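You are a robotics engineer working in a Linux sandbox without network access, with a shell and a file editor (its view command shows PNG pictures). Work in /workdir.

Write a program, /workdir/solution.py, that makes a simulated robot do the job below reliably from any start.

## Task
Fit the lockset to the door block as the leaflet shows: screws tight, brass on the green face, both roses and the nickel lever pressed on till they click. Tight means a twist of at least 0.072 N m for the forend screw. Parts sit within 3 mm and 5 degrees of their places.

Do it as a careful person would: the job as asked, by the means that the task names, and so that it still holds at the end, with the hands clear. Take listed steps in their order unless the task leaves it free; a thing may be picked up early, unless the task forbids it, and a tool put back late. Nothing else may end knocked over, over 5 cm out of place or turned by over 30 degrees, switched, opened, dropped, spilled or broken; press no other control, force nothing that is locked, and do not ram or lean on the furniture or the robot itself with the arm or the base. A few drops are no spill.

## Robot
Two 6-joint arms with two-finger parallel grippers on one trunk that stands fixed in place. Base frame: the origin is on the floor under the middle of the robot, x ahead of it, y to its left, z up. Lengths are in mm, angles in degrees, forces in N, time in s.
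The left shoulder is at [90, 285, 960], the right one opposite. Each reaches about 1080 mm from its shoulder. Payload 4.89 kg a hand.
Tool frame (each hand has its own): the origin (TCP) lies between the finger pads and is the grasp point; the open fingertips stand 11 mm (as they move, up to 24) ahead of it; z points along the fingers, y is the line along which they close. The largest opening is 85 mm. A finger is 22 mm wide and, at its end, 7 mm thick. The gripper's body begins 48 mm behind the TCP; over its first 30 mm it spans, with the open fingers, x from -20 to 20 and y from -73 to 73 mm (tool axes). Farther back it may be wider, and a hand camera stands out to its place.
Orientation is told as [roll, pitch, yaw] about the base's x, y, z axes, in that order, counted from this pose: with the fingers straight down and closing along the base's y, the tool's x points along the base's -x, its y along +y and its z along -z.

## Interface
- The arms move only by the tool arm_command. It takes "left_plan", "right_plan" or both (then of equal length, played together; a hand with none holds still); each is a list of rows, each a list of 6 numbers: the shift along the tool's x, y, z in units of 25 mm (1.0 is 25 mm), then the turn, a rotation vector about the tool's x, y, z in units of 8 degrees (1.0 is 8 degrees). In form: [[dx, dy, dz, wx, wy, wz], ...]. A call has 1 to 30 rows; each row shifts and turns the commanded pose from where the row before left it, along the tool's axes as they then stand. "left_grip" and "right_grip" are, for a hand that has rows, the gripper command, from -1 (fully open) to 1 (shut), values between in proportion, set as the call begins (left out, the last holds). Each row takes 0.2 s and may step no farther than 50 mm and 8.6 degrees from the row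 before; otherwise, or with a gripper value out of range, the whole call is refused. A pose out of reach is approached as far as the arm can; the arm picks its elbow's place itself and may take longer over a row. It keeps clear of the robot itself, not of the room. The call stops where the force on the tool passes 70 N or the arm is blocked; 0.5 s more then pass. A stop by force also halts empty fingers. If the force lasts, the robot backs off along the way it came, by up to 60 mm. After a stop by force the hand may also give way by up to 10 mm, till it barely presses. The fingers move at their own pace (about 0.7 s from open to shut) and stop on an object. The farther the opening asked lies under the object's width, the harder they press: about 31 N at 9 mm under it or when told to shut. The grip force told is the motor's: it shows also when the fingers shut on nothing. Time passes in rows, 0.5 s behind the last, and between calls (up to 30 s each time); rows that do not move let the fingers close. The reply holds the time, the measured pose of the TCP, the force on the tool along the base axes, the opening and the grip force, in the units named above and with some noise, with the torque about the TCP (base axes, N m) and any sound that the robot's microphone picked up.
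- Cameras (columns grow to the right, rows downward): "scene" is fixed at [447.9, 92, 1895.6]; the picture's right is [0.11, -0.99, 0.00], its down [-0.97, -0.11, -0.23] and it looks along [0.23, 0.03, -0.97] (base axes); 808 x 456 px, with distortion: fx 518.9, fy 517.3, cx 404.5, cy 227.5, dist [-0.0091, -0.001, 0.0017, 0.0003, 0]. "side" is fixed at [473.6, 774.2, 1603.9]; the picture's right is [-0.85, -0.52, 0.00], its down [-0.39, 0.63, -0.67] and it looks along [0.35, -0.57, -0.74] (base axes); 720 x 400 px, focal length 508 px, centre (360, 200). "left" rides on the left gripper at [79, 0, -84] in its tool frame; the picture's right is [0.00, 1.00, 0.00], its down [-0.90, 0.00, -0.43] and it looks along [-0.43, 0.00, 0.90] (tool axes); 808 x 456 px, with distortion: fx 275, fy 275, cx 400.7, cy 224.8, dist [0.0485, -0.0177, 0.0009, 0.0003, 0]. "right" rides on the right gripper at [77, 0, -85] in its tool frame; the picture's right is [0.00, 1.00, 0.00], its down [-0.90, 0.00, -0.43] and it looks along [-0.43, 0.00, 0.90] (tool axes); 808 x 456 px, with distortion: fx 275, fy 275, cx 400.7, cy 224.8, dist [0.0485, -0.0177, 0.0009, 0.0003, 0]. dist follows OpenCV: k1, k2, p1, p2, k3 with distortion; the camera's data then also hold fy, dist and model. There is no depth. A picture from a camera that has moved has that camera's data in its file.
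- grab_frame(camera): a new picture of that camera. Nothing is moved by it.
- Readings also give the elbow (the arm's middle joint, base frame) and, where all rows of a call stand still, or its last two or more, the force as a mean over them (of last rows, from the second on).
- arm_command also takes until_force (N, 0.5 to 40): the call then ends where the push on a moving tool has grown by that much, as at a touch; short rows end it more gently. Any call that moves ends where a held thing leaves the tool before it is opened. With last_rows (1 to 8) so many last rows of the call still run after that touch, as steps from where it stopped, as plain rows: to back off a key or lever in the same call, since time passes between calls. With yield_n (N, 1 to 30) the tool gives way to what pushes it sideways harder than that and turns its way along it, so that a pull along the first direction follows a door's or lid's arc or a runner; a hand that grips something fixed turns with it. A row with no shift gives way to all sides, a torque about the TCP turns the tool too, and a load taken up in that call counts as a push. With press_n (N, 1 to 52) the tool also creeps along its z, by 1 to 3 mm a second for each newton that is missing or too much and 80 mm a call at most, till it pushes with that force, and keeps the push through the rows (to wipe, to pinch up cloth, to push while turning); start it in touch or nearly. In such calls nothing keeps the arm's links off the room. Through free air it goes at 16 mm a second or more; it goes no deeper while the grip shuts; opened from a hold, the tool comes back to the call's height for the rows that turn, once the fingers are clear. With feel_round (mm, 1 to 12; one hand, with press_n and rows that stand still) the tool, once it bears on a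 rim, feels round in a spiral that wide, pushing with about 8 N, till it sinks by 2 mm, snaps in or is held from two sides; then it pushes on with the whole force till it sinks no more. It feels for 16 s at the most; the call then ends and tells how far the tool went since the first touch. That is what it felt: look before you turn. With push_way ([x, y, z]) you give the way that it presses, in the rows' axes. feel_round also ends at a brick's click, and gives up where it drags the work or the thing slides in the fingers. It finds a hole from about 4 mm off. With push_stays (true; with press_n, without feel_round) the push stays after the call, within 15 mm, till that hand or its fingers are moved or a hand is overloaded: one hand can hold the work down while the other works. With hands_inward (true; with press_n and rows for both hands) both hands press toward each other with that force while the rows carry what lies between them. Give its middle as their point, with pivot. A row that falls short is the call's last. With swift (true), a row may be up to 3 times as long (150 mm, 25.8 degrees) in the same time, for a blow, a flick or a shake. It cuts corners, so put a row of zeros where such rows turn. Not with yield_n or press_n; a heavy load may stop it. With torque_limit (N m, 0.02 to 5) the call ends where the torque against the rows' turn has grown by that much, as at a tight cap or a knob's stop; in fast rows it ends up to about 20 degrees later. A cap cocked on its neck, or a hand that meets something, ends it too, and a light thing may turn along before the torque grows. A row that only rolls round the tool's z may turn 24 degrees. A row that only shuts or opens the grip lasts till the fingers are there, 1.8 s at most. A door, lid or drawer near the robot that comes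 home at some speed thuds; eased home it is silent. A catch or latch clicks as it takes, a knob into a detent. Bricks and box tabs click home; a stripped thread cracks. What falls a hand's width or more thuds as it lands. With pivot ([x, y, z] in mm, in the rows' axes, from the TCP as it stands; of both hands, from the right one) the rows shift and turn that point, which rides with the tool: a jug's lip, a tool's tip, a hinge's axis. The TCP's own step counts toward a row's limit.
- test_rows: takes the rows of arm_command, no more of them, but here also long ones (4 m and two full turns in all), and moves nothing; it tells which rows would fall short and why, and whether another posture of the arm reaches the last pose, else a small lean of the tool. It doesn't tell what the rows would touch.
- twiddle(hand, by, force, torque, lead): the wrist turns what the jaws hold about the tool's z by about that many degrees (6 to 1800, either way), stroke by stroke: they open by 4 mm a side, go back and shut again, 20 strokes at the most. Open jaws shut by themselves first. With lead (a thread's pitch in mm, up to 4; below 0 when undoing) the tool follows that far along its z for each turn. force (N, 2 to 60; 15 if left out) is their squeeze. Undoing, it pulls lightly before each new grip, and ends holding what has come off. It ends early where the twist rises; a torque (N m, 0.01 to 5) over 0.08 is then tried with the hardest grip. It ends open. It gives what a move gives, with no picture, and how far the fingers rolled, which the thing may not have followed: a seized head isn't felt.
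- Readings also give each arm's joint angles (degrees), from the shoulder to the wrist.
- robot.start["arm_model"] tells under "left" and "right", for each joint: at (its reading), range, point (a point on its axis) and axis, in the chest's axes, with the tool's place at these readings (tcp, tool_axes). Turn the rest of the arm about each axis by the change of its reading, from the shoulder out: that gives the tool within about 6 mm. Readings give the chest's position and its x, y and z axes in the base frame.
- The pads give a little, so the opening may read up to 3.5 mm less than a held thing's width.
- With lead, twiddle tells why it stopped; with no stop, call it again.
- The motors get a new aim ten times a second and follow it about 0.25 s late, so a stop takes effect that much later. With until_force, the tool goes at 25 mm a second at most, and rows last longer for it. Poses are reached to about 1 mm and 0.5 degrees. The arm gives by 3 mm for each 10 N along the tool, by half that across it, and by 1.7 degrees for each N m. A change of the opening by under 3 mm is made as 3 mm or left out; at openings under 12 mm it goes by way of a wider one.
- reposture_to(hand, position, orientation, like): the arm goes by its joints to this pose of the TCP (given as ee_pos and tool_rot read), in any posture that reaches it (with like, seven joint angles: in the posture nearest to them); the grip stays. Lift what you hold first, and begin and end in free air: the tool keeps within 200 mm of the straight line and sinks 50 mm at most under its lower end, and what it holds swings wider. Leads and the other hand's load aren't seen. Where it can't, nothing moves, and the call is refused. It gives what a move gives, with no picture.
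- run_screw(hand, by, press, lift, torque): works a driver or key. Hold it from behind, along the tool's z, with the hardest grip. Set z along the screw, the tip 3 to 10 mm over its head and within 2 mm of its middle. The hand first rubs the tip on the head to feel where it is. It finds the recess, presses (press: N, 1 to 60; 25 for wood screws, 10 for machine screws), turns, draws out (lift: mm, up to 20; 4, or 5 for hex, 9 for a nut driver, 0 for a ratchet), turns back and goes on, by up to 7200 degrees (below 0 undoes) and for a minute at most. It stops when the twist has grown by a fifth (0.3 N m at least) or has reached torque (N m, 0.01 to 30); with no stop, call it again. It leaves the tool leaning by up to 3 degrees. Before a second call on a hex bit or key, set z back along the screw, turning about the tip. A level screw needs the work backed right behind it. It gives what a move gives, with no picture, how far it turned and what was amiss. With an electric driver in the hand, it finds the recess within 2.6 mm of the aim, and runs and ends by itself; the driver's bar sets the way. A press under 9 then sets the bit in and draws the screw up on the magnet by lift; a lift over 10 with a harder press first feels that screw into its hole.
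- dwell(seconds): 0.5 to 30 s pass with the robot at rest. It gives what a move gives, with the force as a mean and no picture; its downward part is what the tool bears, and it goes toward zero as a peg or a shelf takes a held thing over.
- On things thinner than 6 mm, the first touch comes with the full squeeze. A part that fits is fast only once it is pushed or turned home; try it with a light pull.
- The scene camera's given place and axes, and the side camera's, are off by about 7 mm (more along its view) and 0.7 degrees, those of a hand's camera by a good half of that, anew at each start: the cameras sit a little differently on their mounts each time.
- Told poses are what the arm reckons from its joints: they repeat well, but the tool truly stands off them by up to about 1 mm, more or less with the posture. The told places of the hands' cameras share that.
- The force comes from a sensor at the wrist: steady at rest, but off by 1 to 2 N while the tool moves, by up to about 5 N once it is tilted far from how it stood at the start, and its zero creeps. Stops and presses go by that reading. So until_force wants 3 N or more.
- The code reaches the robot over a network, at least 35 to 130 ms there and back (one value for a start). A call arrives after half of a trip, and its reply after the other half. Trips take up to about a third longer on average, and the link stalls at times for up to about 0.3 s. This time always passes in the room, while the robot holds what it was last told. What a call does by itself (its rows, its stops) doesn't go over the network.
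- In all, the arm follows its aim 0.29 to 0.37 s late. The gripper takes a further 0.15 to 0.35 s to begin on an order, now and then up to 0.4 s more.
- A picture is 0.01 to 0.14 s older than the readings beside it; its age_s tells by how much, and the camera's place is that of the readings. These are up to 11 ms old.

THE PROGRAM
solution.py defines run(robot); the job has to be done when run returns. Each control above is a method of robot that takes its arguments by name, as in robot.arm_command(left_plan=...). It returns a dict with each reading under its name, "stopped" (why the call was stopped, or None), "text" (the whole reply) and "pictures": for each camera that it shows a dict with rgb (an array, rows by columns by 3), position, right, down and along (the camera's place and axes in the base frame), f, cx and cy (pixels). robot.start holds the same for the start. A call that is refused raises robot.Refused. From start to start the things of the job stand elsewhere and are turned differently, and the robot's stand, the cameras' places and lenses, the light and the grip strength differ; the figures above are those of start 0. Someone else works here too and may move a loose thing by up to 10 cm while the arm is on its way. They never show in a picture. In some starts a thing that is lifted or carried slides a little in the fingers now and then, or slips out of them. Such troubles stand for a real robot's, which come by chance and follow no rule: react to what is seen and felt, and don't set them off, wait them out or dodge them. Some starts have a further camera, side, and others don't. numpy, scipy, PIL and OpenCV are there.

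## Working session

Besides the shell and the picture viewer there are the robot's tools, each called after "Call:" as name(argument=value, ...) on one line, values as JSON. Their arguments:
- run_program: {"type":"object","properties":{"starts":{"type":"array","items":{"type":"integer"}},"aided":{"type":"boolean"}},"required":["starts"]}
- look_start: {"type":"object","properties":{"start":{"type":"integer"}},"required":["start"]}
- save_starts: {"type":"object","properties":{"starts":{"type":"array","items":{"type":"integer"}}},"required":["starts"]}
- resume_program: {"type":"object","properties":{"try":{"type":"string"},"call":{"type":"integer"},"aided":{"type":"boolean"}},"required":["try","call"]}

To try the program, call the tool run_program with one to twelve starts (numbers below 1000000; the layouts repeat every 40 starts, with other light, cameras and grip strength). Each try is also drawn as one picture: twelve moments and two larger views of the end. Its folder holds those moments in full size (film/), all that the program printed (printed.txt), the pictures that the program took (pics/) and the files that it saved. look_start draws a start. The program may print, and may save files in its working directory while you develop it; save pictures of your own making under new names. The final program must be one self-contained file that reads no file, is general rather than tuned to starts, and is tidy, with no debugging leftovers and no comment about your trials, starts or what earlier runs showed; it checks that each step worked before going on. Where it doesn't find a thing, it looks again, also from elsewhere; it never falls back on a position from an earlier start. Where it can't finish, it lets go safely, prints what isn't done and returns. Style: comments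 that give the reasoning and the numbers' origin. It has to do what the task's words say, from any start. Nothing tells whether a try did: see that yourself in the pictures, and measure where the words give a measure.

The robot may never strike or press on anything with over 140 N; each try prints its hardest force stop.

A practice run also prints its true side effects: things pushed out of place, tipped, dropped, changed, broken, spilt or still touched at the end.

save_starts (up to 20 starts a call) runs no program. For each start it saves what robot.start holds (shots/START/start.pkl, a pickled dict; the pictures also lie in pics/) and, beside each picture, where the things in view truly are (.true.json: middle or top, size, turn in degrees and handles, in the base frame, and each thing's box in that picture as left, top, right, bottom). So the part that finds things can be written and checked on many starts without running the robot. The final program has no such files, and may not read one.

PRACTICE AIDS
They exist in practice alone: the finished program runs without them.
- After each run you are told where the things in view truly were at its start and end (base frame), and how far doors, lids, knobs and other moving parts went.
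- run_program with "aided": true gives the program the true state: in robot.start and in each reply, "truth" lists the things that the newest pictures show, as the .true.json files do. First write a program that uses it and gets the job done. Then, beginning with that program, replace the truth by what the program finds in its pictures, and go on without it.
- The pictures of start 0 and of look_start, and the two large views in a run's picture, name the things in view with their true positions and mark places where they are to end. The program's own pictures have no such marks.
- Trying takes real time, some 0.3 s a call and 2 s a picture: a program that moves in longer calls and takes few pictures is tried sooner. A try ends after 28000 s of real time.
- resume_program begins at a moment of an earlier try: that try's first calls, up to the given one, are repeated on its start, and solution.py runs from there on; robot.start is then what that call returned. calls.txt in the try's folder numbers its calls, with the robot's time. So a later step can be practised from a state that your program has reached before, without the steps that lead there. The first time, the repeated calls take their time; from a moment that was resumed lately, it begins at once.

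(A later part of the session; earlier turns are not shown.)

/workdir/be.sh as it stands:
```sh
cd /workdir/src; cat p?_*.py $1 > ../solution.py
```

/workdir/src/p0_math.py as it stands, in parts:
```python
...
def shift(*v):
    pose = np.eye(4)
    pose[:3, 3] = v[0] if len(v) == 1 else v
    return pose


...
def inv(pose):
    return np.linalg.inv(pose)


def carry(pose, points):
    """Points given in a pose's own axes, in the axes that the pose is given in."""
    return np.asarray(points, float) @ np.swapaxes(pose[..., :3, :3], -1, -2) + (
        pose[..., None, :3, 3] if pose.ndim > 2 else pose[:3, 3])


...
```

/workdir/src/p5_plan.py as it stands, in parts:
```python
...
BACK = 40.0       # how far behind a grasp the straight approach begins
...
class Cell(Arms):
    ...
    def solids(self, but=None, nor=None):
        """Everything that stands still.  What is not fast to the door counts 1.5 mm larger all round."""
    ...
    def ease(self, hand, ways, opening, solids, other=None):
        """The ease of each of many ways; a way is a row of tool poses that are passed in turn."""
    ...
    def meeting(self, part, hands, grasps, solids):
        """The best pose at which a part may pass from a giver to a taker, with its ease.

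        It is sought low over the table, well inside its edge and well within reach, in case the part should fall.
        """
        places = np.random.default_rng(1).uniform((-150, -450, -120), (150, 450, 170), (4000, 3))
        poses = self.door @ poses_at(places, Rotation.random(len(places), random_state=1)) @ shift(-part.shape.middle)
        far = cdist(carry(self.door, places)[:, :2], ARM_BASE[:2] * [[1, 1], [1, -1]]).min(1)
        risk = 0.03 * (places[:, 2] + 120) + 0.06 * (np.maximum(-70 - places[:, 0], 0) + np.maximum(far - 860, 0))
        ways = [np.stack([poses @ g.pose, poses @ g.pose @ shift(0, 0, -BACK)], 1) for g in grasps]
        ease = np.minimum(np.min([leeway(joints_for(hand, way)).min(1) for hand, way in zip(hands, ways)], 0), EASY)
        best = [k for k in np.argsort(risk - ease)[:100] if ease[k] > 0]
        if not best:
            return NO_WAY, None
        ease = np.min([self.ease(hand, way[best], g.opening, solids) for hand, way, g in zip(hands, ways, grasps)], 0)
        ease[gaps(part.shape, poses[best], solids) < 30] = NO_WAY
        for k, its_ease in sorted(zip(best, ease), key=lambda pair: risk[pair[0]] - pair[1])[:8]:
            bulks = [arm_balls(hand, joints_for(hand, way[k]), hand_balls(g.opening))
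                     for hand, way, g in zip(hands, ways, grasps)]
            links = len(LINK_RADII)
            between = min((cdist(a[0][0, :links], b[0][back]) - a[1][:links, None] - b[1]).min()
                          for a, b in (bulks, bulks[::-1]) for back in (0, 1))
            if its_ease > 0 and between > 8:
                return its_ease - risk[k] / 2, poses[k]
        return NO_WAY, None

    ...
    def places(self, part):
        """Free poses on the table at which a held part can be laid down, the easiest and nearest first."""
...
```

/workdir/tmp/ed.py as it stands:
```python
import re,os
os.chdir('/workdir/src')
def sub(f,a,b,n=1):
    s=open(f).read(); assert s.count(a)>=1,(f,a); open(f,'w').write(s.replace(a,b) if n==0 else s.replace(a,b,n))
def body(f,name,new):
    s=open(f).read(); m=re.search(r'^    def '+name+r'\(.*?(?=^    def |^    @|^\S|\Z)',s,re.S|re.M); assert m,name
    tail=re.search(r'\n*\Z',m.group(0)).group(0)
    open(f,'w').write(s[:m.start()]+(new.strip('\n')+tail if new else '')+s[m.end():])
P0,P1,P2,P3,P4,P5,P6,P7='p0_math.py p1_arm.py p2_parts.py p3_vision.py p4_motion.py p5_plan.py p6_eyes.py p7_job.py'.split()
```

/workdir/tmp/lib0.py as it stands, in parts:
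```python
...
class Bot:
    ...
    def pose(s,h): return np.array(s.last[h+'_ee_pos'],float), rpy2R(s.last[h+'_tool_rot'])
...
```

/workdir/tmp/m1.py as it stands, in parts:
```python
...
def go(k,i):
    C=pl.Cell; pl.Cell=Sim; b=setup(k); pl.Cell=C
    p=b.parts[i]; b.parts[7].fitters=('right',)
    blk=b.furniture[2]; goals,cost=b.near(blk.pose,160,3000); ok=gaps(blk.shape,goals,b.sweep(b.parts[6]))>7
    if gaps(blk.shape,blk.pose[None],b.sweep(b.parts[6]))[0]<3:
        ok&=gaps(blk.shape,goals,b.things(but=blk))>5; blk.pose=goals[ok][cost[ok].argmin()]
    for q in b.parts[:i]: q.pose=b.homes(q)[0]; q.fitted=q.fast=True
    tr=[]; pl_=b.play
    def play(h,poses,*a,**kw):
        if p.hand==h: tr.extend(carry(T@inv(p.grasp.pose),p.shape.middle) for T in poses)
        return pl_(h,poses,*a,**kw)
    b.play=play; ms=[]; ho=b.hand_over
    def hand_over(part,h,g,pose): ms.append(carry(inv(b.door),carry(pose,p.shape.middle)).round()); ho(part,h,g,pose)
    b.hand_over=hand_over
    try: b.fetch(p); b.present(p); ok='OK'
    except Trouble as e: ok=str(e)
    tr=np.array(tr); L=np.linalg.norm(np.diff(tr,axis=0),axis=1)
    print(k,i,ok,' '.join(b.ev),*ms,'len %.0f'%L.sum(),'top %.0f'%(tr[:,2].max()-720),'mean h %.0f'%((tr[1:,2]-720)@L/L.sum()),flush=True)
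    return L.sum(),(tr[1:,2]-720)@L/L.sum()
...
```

```bash
cd /workdir/tmp; cat > e15c.py <<'E'
from ed import *
sub(P5,'''        risk = 0.03 * (places[:, 2] + 120) + 0.06 * (np.maximum(-70 - places[:, 0], 0) + np.maximum(far - 860, 0))
''','''        risk = 0.03 * (places[:, 2] + 120) + 0.06 * (np.maximum(-70 - places[:, 0], 0) + np.maximum(far - 860, 0))
        risk += 10 * (places[:, 1] * part.home[1, 2] < 0)   # from the other face, it would have to go over the door
''')
E
python e15c.py; (python m1.py "range(0,40,2)" "[7]" > m1a.txt &  python m1.py "range(0,40,2)" "[6]" > m1b.txt; wait); cat m1a.txt m1b.txt
```

```text
0 7 OK takel overr [ -67. -178.  -60.] len 790 top 172 mean h 117
2 7 OK takel overr [ -67. -178.  -60.] len 478 top 119 mean h 90
4 7 OK taker overl overr [ -37. -202.  -51.] [ -70. -399.  -69.] len 719 top 129 mean h 94
6 7 OK taker overl overr [ -37. -202.  -51.] [ -82. -158.  -83.] len 873 top 223 mean h 115
8 7 OK taker overl overr [  -1. -188.  -49.] [ -82. -158.  -83.] len 1062 top 249 mean h 135
10 7 OK taker overl overr [  12. -260.  -86.] [ -70. -399.  -69.] len 952 top 140 mean h 93
12 7 OK taker overl overr [  12. -260.  -86.] [ -70. -399.  -69.] len 843 top 156 mean h 94
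14 7 OK taker overl overr [ -75. -158.  -11.] [ -82. -158.  -83.] len 816 top 200 mean h 118
16 7 OK taker overl overr [ -75. -158.  -11.] [ -82. -158.  -83.] len 740 top 169 mean h 101
18 7 OK takel overr [  36. -178.  -30.] len 549 top 166 mean h 110
20 7 OK takel overr [ -67. -178.  -60.] len 938 top 175 mean h 102
22 7 OK taker overl overr [  12. -260.  -86.] [ -70. -399.  -69.] len 954 top 150 mean h 95
24 7 OK takel overr [  36. -178.  -30.] len 789 top 255 mean h 141
26 7 OK taker overl overr [ -75. -158.  -11.] [ -82. -158.  -83.] len 684 top 173 mean h 114
28 7 OK takel overr [  36. -178.  -30.] len 547 top 214 mean h 119
30 7 OK takel overr [ -17. -141.  -63.] len 474 top 148 mean h 101
32 7 OK takel overr [ 100. -243.  -67.] len 419 top 113 mean h 80
34 7 OK takel overr [  -5. -293.  -64.] len 569 top 248 mean h 140
36 7 OK taker overl overr [ -75. -158.  -11.] [ -82. -158.  -83.] len 739 top 174 mean h 112
38 7 OK takel overr [ -67. -178.  -60.] len 1034 top 197 mean h 121
[748.4  109.54]
0 6 OK takel overr overl [-84. 197.   7.] [-74. 208.  13.] len 687 top 245 mean h 131
2 6 OK takel overr overl [-19. 250.  11.] [-90. 133. -43.] len 719 top 191 mean h 114
4 6 OK takel overr overl [-19. 250.  11.] [-90. 133. -43.] len 1159 top 277 mean h 162
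6 6 OK takel overr [-20. 248.  -3.] len 374 top 177 mean h 115
8 6 OK takel overr overl [ 15. 224.  -1.] [ -3. 156.   3.] len 696 top 239 mean h 152
10 6 OK takel overr [-20. 248.  -3.] len 461 top 248 mean h 146
12 6 OK takel overr [-20. 248.  -3.] len 344 top 177 mean h 120
14 6 OK takel overr [-20. 248.  -3.] len 606 top 288 mean h 167
16 6 OK takel overr [-20. 248.  -3.] len 362 top 177 mean h 116
18 6 OK takel overr overl [-31.   5. 124.] [  5.  46. 124.] len 1018 top 329 mean h 208
20 6 OK takel overr overl [-19. 250.  11.] [-90. 133. -43.] len 721 top 191 mean h 117
22 6 OK takel overr [-20. 248.  -3.] len 322 top 177 mean h 112
24 6 OK takel overr overl [-84. 197.   7.] [ 68. 138.   5.] len 1076 top 365 mean h 206
26 6 OK takel overr [-20. 248.  -3.] len 414 top 177 mean h 107
28 6 OK takel overr overl [-67. 138. 111.] [-74. 208.  13.] len 883 top 291 mean h 182
30 6 OK takel overr overl [-84. 197.   7.] [-74. 208.  13.] len 712 top 245 mean h 130
32 6 OK takel overr overl [-96.  33. 135.] [18.  3. 75.] len 1065 top 318 mean h 202
34 6 OK takel overr overl [-31.   5. 124.] [-68.  60. 105.] len 1013 top 348 mean h 221
36 6 OK takel overr [-20. 248.  -3.] len 388 top 177 mean h 116
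38 6 OK takel overr overl [-84. 197.   7.] [-74. 208.  13.] len 688 top 245 mean h 131
[685.36 147.79]
```

```bash
cd /workdir/tmp; python - <<'E'
s=open('m1.py').read()
s=s.replace("def hand_over(part,h,g,pose): ms.append(carry(inv(b.door),carry(pose,p.shape.middle)).round()); ho(part,h,g,pose)",
"""def hand_over(part,h,g,pose):
        e=min(b.ease(hh,np.array([[pose@gg.pose,pose@gg.pose@shift(0,0,-BACK)]]),gg.opening,b.solids(but=p))[0] for hh,gg in ((part.hand,part.grasp),(h,g)))
        ms.append(str(carry(inv(b.door),carry(pose,p.shape.middle)).round())+'e%.0f'%e); ho(part,h,g,pose)
    t0=time.process_time()""").replace("flush=True)","'%.0fs'%(time.process_time()-t0),flush=True)")
open('m1.py','w').write(s)
E
(python m1.py "range(0,40,2)" "[7]" > m1a.txt &  python m1.py "range(0,40,2)" "[6]" > m1b.txt; wait); cat m1a.txt m1b.txt | grep -E 'overl|^\['; sed -i 's/(150, 450, 170), (4000, 3))/(150, 450, 170), (10000, 3))/' ../src/p5_plan.py; (python m1.py "range(0,40,2)" "[7]" > m1a.txt &  python m1.py "range(0,40,2)" "[6]" > m1b.txt; wait); cat m1a.txt m1b.txt
```

```text
4 7 OK taker overl overr [ -37. -202.  -51.]e22 [ -70. -399.  -69.]e22 len 719 top 129 mean h 94 1s
6 7 OK taker overl overr [ -37. -202.  -51.]e22 [ -82. -158.  -83.]e22 len 873 top 223 mean h 115 1s
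8 7 OK taker overl overr [  -1. -188.  -49.]e22 [ -82. -158.  -83.]e22 len 1062 top 249 mean h 135 2s
10 7 OK taker overl overr [  12. -260.  -86.]e22 [ -70. -399.  -69.]e22 len 952 top 140 mean h 93 1s
12 7 OK taker overl overr [  12. -260.  -86.]e22 [ -70. -399.  -69.]e22 len 843 top 156 mean h 94 1s
14 7 OK taker overl overr [ -75. -158.  -11.]e22 [ -82. -158.  -83.]e22 len 816 top 200 mean h 118 1s
16 7 OK taker overl overr [ -75. -158.  -11.]e22 [ -82. -158.  -83.]e22 len 740 top 169 mean h 101 1s
22 7 OK taker overl overr [  12. -260.  -86.]e22 [ -70. -399.  -69.]e22 len 954 top 150 mean h 95 1s
26 7 OK taker overl overr [ -75. -158.  -11.]e22 [ -82. -158.  -83.]e22 len 684 top 173 mean h 114 1s
36 7 OK taker overl overr [ -75. -158.  -11.]e22 [ -82. -158.  -83.]e22 len 739 top 174 mean h 112 1s
[748.4  109.54]
0 6 OK takel overr overl [-84. 197.   7.]e22 [-74. 208.  13.]e22 len 687 top 245 mean h 131 2s
2 6 OK takel overr overl [-19. 250.  11.]e22 [-90. 133. -43.]e22 len 719 top 191 mean h 114 1s
4 6 OK takel overr overl [-19. 250.  11.]e22 [-90. 133. -43.]e22 len 1159 top 277 mean h 162 1s
8 6 OK takel overr overl [ 15. 224.  -1.]e20 [ -3. 156.   3.]e22 len 696 top 239 mean h 152 2s
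18 6 OK takel overr overl [-31.   5. 124.]e21 [  5.  46. 124.]e22 len 1018 top 329 mean h 208 2s
20 6 OK takel overr overl [-19. 250.  11.]e22 [-90. 133. -43.]e22 len 721 top 191 mean h 117 1s
24 6 OK takel overr overl [-84. 197.   7.]e22 [ 68. 138.   5.]e22 len 1076 top 365 mean h 206 3s
28 6 OK takel overr overl [-67. 138. 111.]e22 [-74. 208.  13.]e20 len 883 top 291 mean h 182 2s
30 6 OK takel overr overl [-84. 197.   7.]e22 [-74. 208.  13.]e22 len 712 top 245 mean h 130 2s
32 6 OK takel overr overl [-96.  33. 135.]e22 [18.  3. 75.]e22 len 1065 top 318 mean h 202 2s
34 6 OK takel overr overl [-31.   5. 124.]e22 [-68.  60. 105.]e22 len 1013 top 348 mean h 221 2s
38 6 OK takel overr overl [-84. 197.   7.]e22 [-74. 208.  13.]e22 len 688 top 245 mean h 131 2s
[685.36 147.79]
0 7 OK takel overr [ -67. -178.  -60.]e22 len 790 top 172 mean h 117 1s
2 7 OK takel overr [ -67. -178.  -60.]e22 len 478 top 119 mean h 90 7s
4 7 OK taker overl overr [ -37. -202.  -51.]e22 [ -70. -399.  -69.]e22 len 719 top 129 mean h 94 1s
6 7 OK taker overl overr [ -37. -202.  -51.]e22 [ -32. -324.   -8.]e22 len 842 top 306 mean h 151 1s
8 7 OK taker overl overr [  -1. -188.  -49.]e22 [ -82. -158.  -83.]e22 len 1062 top 249 mean h 135 2s
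10 7 OK taker overl overr [ -37. -202.  -51.]e22 [ -37. -262.  -84.]e22 len 744 top 209 mean h 115 1s
12 7 OK taker overl overr [ -37. -202.  -51.]e22 [ -37. -262.  -84.]e22 len 776 top 209 mean h 114 1s
14 7 OK taker overl overr [ -13. -260.   -6.]e22 [ -32. -324.   -8.]e22 len 1023 top 210 mean h 151 1s
16 7 OK taker overl overr [ -13. -260.   -6.]e22 [ -32. -324.   -8.]e22 len 670 top 219 mean h 121 1s
18 7 OK takel overr [  36. -178.  -30.]e22 len 549 top 166 mean h 110 1s
20 7 OK takel overr [ -67. -178.  -60.]e22 len 938 top 175 mean h 102 1s
22 7 OK taker overl overr [ -37. -202.  -51.]e22 [ -37. -262.  -84.]e22 len 744 top 209 mean h 115 1s
24 7 OK takel overr [  36. -178.  -30.]e22 len 789 top 255 mean h 141 1s
26 7 OK taker overl overr [ -75. -158.  -11.]e22 [ -73. -140.   -4.]e22 len 524 top 176 mean h 116 1s
28 7 OK takel overr [ -51. -268.  -57.]e22 len 1103 top 312 mean h 167 1s
30 7 OK takel overr [ -17. -141.  -63.]e22 len 474 top 148 mean h 101 1s
32 7 OK takel overr [ 100. -243.  -67.]e22 len 419 top 113 mean h 80 1s
34 7 OK takel overr [  -5. -293.  -64.]e22 len 569 top 248 mean h 140 1s
36 7 OK taker overl overr [ -13. -260.   -6.]e22 [ -32. -324.   -8.]e22 len 778 top 210 mean h 132 1s
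38 7 OK takel overr [ -67. -178.  -60.]e22 len 1034 top 197 mean h 121 1s
[751.17 120.62]
0 6 OK takel overr overl [-84. 197.   7.]e22 [-80. 190.   9.]e22 len 777 top 239 mean h 136 3s
2 6 OK takel overr overl [ 79. 183.   2.]e22 [-90. 133. -43.]e22 len 860 top 248 mean h 129 2s
4 6 OK takel overr overl [ 79. 183.   2.]e22 [-90. 133. -43.]e22 len 1287 top 277 mean h 167 2s
6 6 OK takel overr [-48. 141. -76.]e22 len 783 top 277 mean h 141 1s
8 6 OK takel overr overl [37. 93. 90.]e22 [-90. 133. -43.]e22 len 1012 top 286 mean h 171 3s
10 6 OK takel overr [-48. 141. -76.]e22 len 803 top 272 mean h 139 1s
12 6 OK takel overr [-48. 141. -76.]e22 len 778 top 272 mean h 145 1s
14 6 OK takel overr [-80. 191. -83.]e22 len 612 top 191 mean h 118 1s
16 6 OK takel overr [-80. 191. -83.]e22 len 557 top 140 mean h 97 1s
18 6 OK takel overr overl [-21.  16. 141.]e22 [42. 50. 53.]e22 len 902 top 321 mean h 200 2s
20 6 OK takel overr overl [ 79. 183.   2.]e22 [-90. 133. -43.]e22 len 853 top 249 mean h 131 2s
22 6 OK takel overr [-48. 141. -76.]e22 len 764 top 271 mean h 141 1s
24 6 OK takel overr overl [ 79. 183.   2.]e22 [-87. 134. -49.]e22 len 752 top 241 mean h 134 2s
26 6 OK takel overr [-80. 191. -83.]e22 len 642 top 147 mean h 105 1s
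28 6 OK takel overr overl [-67. 183.  49.]e22 [-87. 134. -49.]e22 len 610 top 229 mean h 129 3s
30 6 OK takel overr overl [-84. 197.   7.]e22 [-80. 190.   9.]e22 len 802 top 239 mean h 134 3s
32 6 OK takel overr overl [-115.   69.   51.]e22 [12.  3. 80.]e22 len 1153 top 361 mean h 205 3s
34 6 OK takel overr overl [-52. 155. 122.]e22 [-68.  60. 105.]e22 len 911 top 334 mean h 223 2s
36 6 OK takel overr [-80. 191. -83.]e22 len 468 top 139 mean h 94 1s
38 6 OK takel overr overl [-84. 197.   7.]e22 [-80. 190.   9.]e22 len 779 top 239 mean h 135 3s
[805.3 143.7]
```

```bash
cd /workdir; sed -i 's/(150, 450, 170), (10000, 3))/(150, 450, 170), (4000, 3))/' src/p5_plan.py; grep -n '4000, 3' src/p5_plan.py; sh be.sh dev.py
```

```text
164:        places = np.random.default_rng(1).uniform((-150, -450, -120), (150, 450, 170), (4000, 3))
```

Call:
run_program(starts=[160,161,162,163,164,165,166,167,168,169], aided=true)

```text
start 160: the program ran to its end; ended at 2294 s after 987 calls; force stops 0; side effects: none; picture: runs/089_start160/film.png
truly, at the start (base frame, mm): mortise lock middle [842.0, 338.0, 780.0], turned -79.0 degrees; brass lever middle [664.0, 379.0, 729.0], turned 12.0 degrees; thumbturn cylinder middle [620.0, 72.0, 757.0], turned 157.0 degrees; forend screw middle [749.0, -122.0, 723.0], turned -146.0 degrees; forend screw middle [746.0, 236.0, 723.0], turned 109.0 degrees; brass rose middle [661.0, 219.0, 725.0], turned -175.0 degrees; nickel rose middle [882.0, 12.0, 725.0], turned 80.0 degrees; nickel lever middle [690.0, -228.0, 729.0], turned -52.0 degrees; drilled block middle [680.0, -50.0, 729.0], turned -90.0 degrees; electric cross screwdriver middle [918.0, -172.0, 879.0], turned -69.0 degrees
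truly, at the end (base frame, mm): mortise lock middle [770.0, 130.0, 869.0], turned -90.0 degrees; brass lever middle [800.0, 147.0, 797.0], turned -92.0 degrees; thumbturn cylinder middle [743.0, 117.0, 842.0], turned -90.0 degrees; forend screw middle [838.0, 130.0, 892.0], turned -155.0 degrees; forend screw middle [702.0, 130.0, 892.0], turned 172.0 degrees; brass rose middle [800.0, 157.0, 843.0], turned 0.0 degrees; nickel rose middle [800.0, 103.0, 843.0], turned 0.0 degrees; nickel lever middle [800.0, 69.0, 797.0], turned -9.0 degrees
truly, parts that move: way bar (green end pushed in: it drives in; red: o slides from -5 (shut) to 5 (open) mm: 5 at the start, 5 to 5 on the way, 5 at the end; electric cross screwdriver shaft turns from 0 (shut) to 360 (open) degrees: -0 at the start, -0.1 to 0.4 on the way, -0.1 at the end
Trouble: the thumbturn cylinder has slipped out of the right hand.
Trouble: the nickel lever has slipped out of the right hand.
LEFT [] time 2294.1 calls 986 pics 115 cpu 109
OFF [] grip 39.7 MB 378

start 161: the program ran to its end; ended at 2038 s after 910 calls; force stops 0; side effects: none; picture: runs/089_start161/film.png
truly, at the start (base frame, mm): mortise lock middle [855.0, 77.0, 780.0], turned -82.0 degrees; brass lever middle [650.0, 178.0, 729.0], turned 5.0 degrees; thumbturn cylinder middle [753.0, -203.0, 757.0], turned -39.0 degrees; forend screw middle [789.0, -388.0, 723.0], turned -135.0 degrees; forend screw middle [729.0, -18.0, 723.0], turned -159.0 degrees; brass rose middle [929.0, -69.0, 725.0], turned 1.0 degrees; nickel rose middle [589.0, -145.0, 725.0], turned -114.0 degrees; nickel lever middle [690.0, -525.0, 729.0], turned -116.0 degrees; drilled block middle [680.0, -300.0, 729.0], turned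 -90.0 degrees
truly, at the end (base frame, mm): mortise lock middle [770.0, -120.0, 869.0], turned -90.0 degrees; brass lever middle [800.0, -103.0, 797.0], turned -98.0 degrees; thumbturn cylinder middle [743.0, -133.0, 842.0], turned 90.0 degrees; forend screw middle [702.0, -120.0, 892.0], turned -172.0 degrees; brass rose middle [800.0, -93.0, 843.0], turned -180.0 degrees; nickel rose middle [800.0, -147.0, 843.0], turned -180.0 degrees; nickel lever middle [800.0, -181.0, 797.0], turned -3.0 degrees
truly, parts that move: way bar (green end pushed in: it drives in; red: o slides from -5 (shut) to 5 (open) mm: 5 at the start, 5 to 5 on the way, 5 at the end; electric cross screwdriver shaft turns from 0 (shut) to 360 (open) degrees: -0 at the start, -0 to -0 on the way, 0 at the end
Trouble: the thumbturn cylinder has slipped out of the right hand.
Trouble: the nickel lever has slipped out of the right hand.
LEFT [] time 2037.9 calls 909 pics 94 cpu 73
OFF [] grip 35.7 MB 310

start 162: the program ran to its end; ended at 1921 s after 876 calls; force stops 0; side effects: none; picture: runs/089_start162/film.png
truly, at the start (base frame, mm): mortise lock middle [861.0, 215.0, 780.0], turned -92.0 degrees; brass lever middle [705.0, 365.0, 729.0], turned 0.0 degrees; thumbturn cylinder middle [756.0, -111.0, 757.0], turned -23.0 degrees; forend screw middle [650.0, 191.0, 723.0], turned 75.0 degrees; forend screw middle [683.0, 184.0, 723.0], turned 150.0 degrees; brass rose middle [930.0, 421.0, 725.0], turned -124.0 degrees; nickel rose middle [617.0, 23.0, 725.0], turned -92.0 degrees; nickel lever middle [672.0, -291.0, 729.0], turned -80.0 degrees; electric cross screwdriver middle [844.0, -244.0, 879.0], turned -103.0 degrees; drilled block middle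 [680.0, -100.0, 729.0], turned -90.0 degrees; way bar (green end pushed in: it drives in; red: o middle [840.0, -243.0, 828.0], slid to 5.0 (shut -5.0, open 5.0); slotted block middle [861.0, 215.0, 742.0], turned -92.0 degrees
truly, at the end (base frame, mm): mortise lock middle [770.0, 80.0, 869.0], turned -90.0 degrees; brass lever middle [800.0, 97.0, 797.0], turned -119.0 degrees; thumbturn cylinder middle [743.0, 67.0, 842.0], turned 90.0 degrees; forend screw middle [838.0, 80.0, 892.0], turned -127.0 degrees; forend screw middle [702.0, 80.0, 892.0], turned 66.0 degrees; brass rose middle [800.0, 107.0, 843.0], turned 0.0 degrees; nickel rose middle [800.0, 53.0, 843.0], turned 180.0 degrees; nickel lever middle [802.0, 19.0, 797.0], turned -1.0 degrees
truly, parts that move: way bar (green end pushed in: it drives in; red: o slides from -5 (shut) to 5 (open) mm: 5 at the start, 5 to 5 on the way, 5 at the end; electric cross screwdriver shaft turns from 0 (shut) to 360 (open) degrees: -0 at the start, -0 to -0 on the way, -0 at the end
LEFT [] time 1921.1 calls 875 pics 77 cpu 55
OFF [] grip 31.6 MB 297

start 163: the program ran to its end; ended at 1914 s after 865 calls; force stops 0; side effects: none; picture: runs/089_start163/film.png
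truly, at the start (base frame, mm): mortise lock middle [798.0, 259.0, 780.0], turned -79.0 degrees; brass lever middle [632.0, 318.0, 729.0], turned -9.0 degrees; thumbturn cylinder middle [764.0, -264.0, 757.0], turned -57.0 degrees; forend screw middle [770.0, -77.0, 723.0], turned -139.0 degrees; forend screw middle [883.0, -86.0, 723.0], turned -48.0 degrees; brass rose middle [804.0, 383.0, 725.0], turned 177.0 degrees; nickel rose middle [817.0, 119.0, 725.0], turned -117.0 degrees; nickel lever middle [580.0, -350.0, 729.0], turned -105.0 degrees
truly, at the end (base frame, mm): mortise lock middle [720.0, 30.0, 869.0], turned -90.0 degrees; brass lever middle [750.0, 47.0, 797.0], turned -98.0 degrees; thumbturn cylinder middle [693.0, 17.0, 842.0], turned 90.0 degrees; forend screw middle [652.0, 30.0, 892.0], turned 32.0 degrees; forend screw middle [788.0, 30.0, 892.0], turned -146.0 degrees; brass rose middle [750.0, 57.0, 843.0], turned 180.0 degrees; nickel rose middle [750.0, 3.0, 843.0], turned 0.0 degrees; nickel lever middle [750.0, -31.0, 797.0], turned -3.0 degrees
truly, parts that move: way bar (green end pushed in: it drives in; red: o slides from -5 (shut) to 5 (open) mm: 5 at the start, 5 to 5 on the way, 5 at the end; electric cross screwdriver shaft turns from 0 (shut) to 360 (open) degrees: -0 at the start, -0 to -0 on the way, -0 at the end
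LEFT [] time 1914.1 calls 864 pics 73 cpu 50
OFF [] grip 31.5 MB 318

start 164: the program ran to its end; ended at 1899 s after 915 calls; force stops 0; side effects: none; picture: runs/089_start164/film.png
truly, at the start (base frame, mm): mortise lock middle [866.0, 225.0, 780.0], turned -91.0 degrees; brass lever middle [731.0, 344.0, 729.0], turned 1.0 degrees; thumbturn cylinder middle [769.0, -13.0, 757.0], turned -140.0 degrees; forend screw middle [621.0, 19.0, 723.0], turned -110.0 degrees; forend screw middle [678.0, 180.0, 723.0], turned -161.0 degrees; brass rose middle [889.0, 355.0, 725.0], turned -175.0 degrees; nickel rose middle [601.0, -161.0, 725.0], turned 112.0 degrees; nickel lever middle [771.0, -196.0, 729.0], turned -113.0 degrees; drilled block middle [680.0, -100.0, 729.0], turned -90.0 degrees
truly, at the end (base frame, mm): mortise lock middle [770.0, 80.0, 869.0], turned -90.0 degrees; brass lever middle [800.0, 97.0, 797.0], turned -77.0 degrees; thumbturn cylinder middle [744.0, 67.0, 842.0], turned -90.0 degrees; forend screw middle [838.0, 80.0, 892.0], turned -161.0 degrees; forend screw middle [702.0, 80.0, 892.0], turned 125.0 degrees; brass rose middle [800.0, 107.0, 843.0], turned 180.0 degrees; nickel rose middle [800.0, 53.0, 843.0], turned 0.0 degrees; nickel lever middle [800.0, 19.0, 797.0], turned -178.0 degrees
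truly, parts that move: way bar (green end pushed in: it drives in; red: o slides from -5 (shut) to 5 (open) mm: 5 at the start, 5 to 5 on the way, 5 at the end; electric cross screwdriver shaft turns from 0 (shut) to 360 (open) degrees: -0 at the start, -0 to -0 on the way, -0 at the end
LEFT [] time 1899.1 calls 914 pics 84 cpu 64
OFF ['thumbturn cylinderE[-1.3 -0.5  3.1]', 'brass leverE[-0.2 -0.8  2.6]', 'nickel leverE[-0.3  0.7  2.6]'] grip 28.6 MB 346

start 165: the program ran to its end; ended at 1840 s after 885 calls; force stops 0; side effects: none; picture: runs/089_start165/film.png
truly, at the start (base frame, mm): mortise lock middle [826.0, 236.0, 780.0], turned -95.0 degrees; brass lever middle [653.0, 345.0, 729.0], turned -2.0 degrees; thumbturn cylinder middle [563.0, -198.0, 757.0], turned -32.0 degrees; forend screw middle [591.0, 120.0, 723.0], turned 139.0 degrees; forend screw middle [741.0, -100.0, 723.0], turned -100.0 degrees; brass rose middle [729.0, 151.0, 725.0], turned -165.0 degrees; nickel rose middle [873.0, 132.0, 725.0], turned 98.0 degrees; nickel lever middle [634.0, -309.0, 729.0], turned -83.0 degrees
truly, at the end (base frame, mm): mortise lock middle [720.0, 30.0, 869.0], turned -90.0 degrees; brass lever middle [750.0, 47.0, 797.0], turned -102.0 degrees; thumbturn cylinder middle [693.0, 17.0, 842.0], turned 90.0 degrees; forend screw middle [788.0, 30.0, 892.0], turned -115.0 degrees; forend screw middle [652.0, 30.0, 892.0], turned -176.0 degrees; brass rose middle [750.0, 57.0, 843.0], turned 180.0 degrees; nickel rose middle [750.0, 3.0, 843.0], turned 0.0 degrees; nickel lever middle [751.0, -31.0, 797.0], turned -1.0 degrees
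truly, parts that move: way bar (green end pushed in: it drives in; red: o slides from -5 (shut) to 5 (open) mm: 5 at the start, 5 to 5 on the way, 5 at the end; electric cross screwdriver shaft turns from 0 (shut) to 360 (open) degrees: -0 at the start, -0 to -0 on the way, -0 at the end
LEFT [] time 1840.2 calls 884 pics 68 cpu 46
OFF ['nickel leverE[-1.5  1.6  1.7]'] grip 34.8 MB 284

start 166: the program ran to its end; ended at 1936 s after 903 calls; force stops 0; side effects: none; picture: runs/089_start166/film.png
truly, at the start (base frame, mm): mortise lock middle [868.0, 177.0, 780.0], turned -94.0 degrees; brass lever middle [718.0, 323.0, 729.0], turned 8.0 degrees; thumbturn cylinder middle [617.0, -44.0, 757.0], turned -143.0 degrees; forend screw middle [624.0, -131.0, 723.0], turned 171.0 degrees; forend screw middle [592.0, -189.0, 723.0], turned 162.0 degrees; brass rose middle [697.0, 190.0, 725.0], turned -75.0 degrees; nickel rose middle [793.0, -148.0, 725.0], turned 167.0 degrees; nickel lever middle [795.0, -359.0, 729.0], turned -78.0 degrees; drilled block middle [680.0, -150.0, 729.0], turned -90.0 degrees
truly, at the end (base frame, mm): mortise lock middle [770.0, 30.0, 869.0], turned -90.0 degrees; brass lever middle [800.0, 47.0, 797.0], turned -90.0 degrees; thumbturn cylinder middle [743.0, 17.0, 842.0], turned -90.0 degrees; forend screw middle [838.0, 30.0, 892.0], turned -160.0 degrees; forend screw middle [702.0, 30.0, 892.0], turned -56.0 degrees; brass rose middle [800.0, 57.0, 843.0], turned 0.0 degrees; nickel rose middle [800.0, 3.0, 843.0], turned -180.0 degrees; nickel lever middle [800.0, -31.0, 797.0], turned -112.0 degrees
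truly, parts that move: way bar (green end pushed in: it drives in; red: o slides from -5 (shut) to 5 (open) mm: 5 at the start, 5 to 5 on the way, 5 at the end; electric cross screwdriver shaft turns from 0 (shut) to 360 (open) degrees: -0 at the start, -0 to -0 on the way, -0 at the end
Trouble: the left hand got no proper hold of the near forend screw.
LEFT [] time 1935.9 calls 902 pics 80 cpu 61
OFF [] grip 32.8 MB 296

start 167: the program ran to its end; ended at 2020 s after 892 calls; force stops 0; side effects: none; picture: runs/089_start167/film.png
truly, at the start (base frame, mm): mortise lock middle [863.0, 147.0, 780.0], turned -97.0 degrees; brass lever middle [668.0, 289.0, 729.0], turned 11.0 degrees; thumbturn cylinder middle [808.0, -204.0, 757.0], turned -43.0 degrees; forend screw middle [922.0, 41.0, 723.0], turned 150.0 degrees; forend screw middle [669.0, 132.0, 723.0], turned 179.0 degrees; brass rose middle [857.0, 389.0, 725.0], turned -144.0 degrees; nickel rose middle [605.0, -138.0, 725.0], turned -179.0 degrees; nickel lever middle [659.0, -354.0, 729.0], turned -83.0 degrees
truly, at the end (base frame, mm): mortise lock middle [770.0, 30.0, 869.0], turned -90.0 degrees; brass lever middle [800.0, 47.0, 797.0], turned -85.0 degrees; thumbturn cylinder middle [743.0, 17.0, 842.0], turned 90.0 degrees; forend screw middle [838.0, 30.0, 892.0], turned -117.0 degrees; forend screw middle [702.0, 30.0, 892.0], turned 62.0 degrees; brass rose middle [800.0, 57.0, 843.0], turned 180.0 degrees; nickel rose middle [800.0, 3.0, 843.0], turned -180.0 degrees; nickel lever middle [800.0, -31.0, 797.0], turned -176.0 degrees
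truly, parts that move: way bar (green end pushed in: it drives in; red: o slides from -5 (shut) to 5 (open) mm: 5 at the start, 5 to 5 on the way, 5 at the end; electric cross screwdriver shaft turns from 0 (shut) to 360 (open) degrees: -0 at the start, -0 to -0 on the way, -0 at the end
Trouble: the left hand got no proper hold of the far forend screw.
LEFT [] time 2019.8 calls 891 pics 83 cpu 62
OFF [] grip 35.6 MB 327

start 168: the program ran to its end; ended at 2081 s after 995 calls; force stops 0; side effects: none; picture: runs/089_start168/film.png
truly, at the start (base frame, mm): mortise lock middle [917.0, 208.0, 780.0], turned -105.0 degrees; brass lever middle [726.0, 224.0, 729.0], turned -30.0 degrees; thumbturn cylinder middle [782.0, -110.0, 757.0], turned -6.0 degrees; forend screw middle [983.0, -86.0, 723.0], turned -53.0 degrees; forend screw middle [771.0, -282.0, 723.0], turned -149.0 degrees; brass rose middle [784.0, 414.0, 725.0], turned 147.0 degrees; nickel rose middle [637.0, -73.0, 725.0], turned -145.0 degrees; nickel lever middle [760.0, -370.0, 729.0], turned -77.0 degrees; electric cross screwdriver middle [863.0, -278.0, 879.0], turned -94.0 degrees; cross screwdriver middle [859.0, -362.0, 821.0], turned -94.0 degrees; way bar (green end pushed in: it drives in; red: o middle [859.0, -278.0, 828.0], slid to 5.0 (shut -5.0, open 5.0)
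truly, at the end (base frame, mm): mortise lock middle [820.0, 30.0, 869.0], turned -90.0 degrees; brass lever middle [850.0, 47.0, 797.0], turned -87.0 degrees; thumbturn cylinder middle [793.0, 17.0, 842.0], turned 90.0 degrees; forend screw middle [752.0, 30.0, 892.0], turned 88.0 degrees; forend screw middle [888.0, 30.0, 892.0], turned -160.0 degrees; brass rose middle [850.0, 57.0, 843.0], turned 180.0 degrees; nickel rose middle [850.0, 3.0, 843.0], turned -180.0 degrees; nickel lever middle [850.0, -31.0, 797.0], turned -172.0 degrees
truly, parts that move: way bar (green end pushed in: it drives in; red: o slides from -5 (shut) to 5 (open) mm: 5 at the start, 5 to 5 on the way, 5 at the end; electric cross screwdriver shaft turns from 0 (shut) to 360 (open) degrees: -0 at the start, -0 to -0 on the way, -0 at the end
LEFT [] time 2080.8 calls 994 pics 80 cpu 59
OFF [] grip 31.7 MB 300

start 169: the program ran to its end; ended at 1937 s after 883 calls; force stops 0; side effects: none; picture: runs/089_start169/film.png
truly, at the start (base frame, mm): mortise lock middle [845.0, 317.0, 780.0], turned -58.0 degrees; brass lever middle [664.0, 328.0, 729.0], turned 10.0 degrees; thumbturn cylinder middle [631.0, -20.0, 757.0], turned 82.0 degrees; forend screw middle [852.0, 229.0, 723.0], turned 16.0 degrees; forend screw middle [889.0, -99.0, 723.0], turned -78.0 degrees; brass rose middle [681.0, 530.0, 725.0], turned -155.0 degrees; nickel rose middle [864.0, -38.0, 725.0], turned -107.0 degrees; nickel lever middle [663.0, -315.0, 729.0], turned -119.0 degrees
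truly, at the end (base frame, mm): mortise lock middle [770.0, 80.0, 869.0], turned -90.0 degrees; brass lever middle [800.0, 97.0, 797.0], turned -92.0 degrees; thumbturn cylinder middle [743.0, 67.0, 842.0], turned 90.0 degrees; forend screw middle [838.0, 80.0, 892.0], turned 75.0 degrees; forend screw middle [702.0, 80.0, 892.0], turned -147.0 degrees; brass rose middle [800.0, 107.0, 843.0], turned 0.0 degrees; nickel rose middle [800.0, 53.0, 843.0], turned -180.0 degrees; nickel lever middle [800.0, 19.0, 797.0], turned -9.0 degrees
truly, parts that move: way bar (green end pushed in: it drives in; red: o slides from -5 (shut) to 5 (open) mm: 5 at the start, 5 to 5 on the way, 5 at the end; electric cross screwdriver shaft turns from 0 (shut) to 360 (open) degrees: -0 at the start, -0 to -0 on the way, -0 at the end
Trouble: the near forend screw is not so held that it can be put home.
LEFT [] time 1936.8 calls 882 pics 80 cpu 55
OFF [] grip 44.5 MB 309
```

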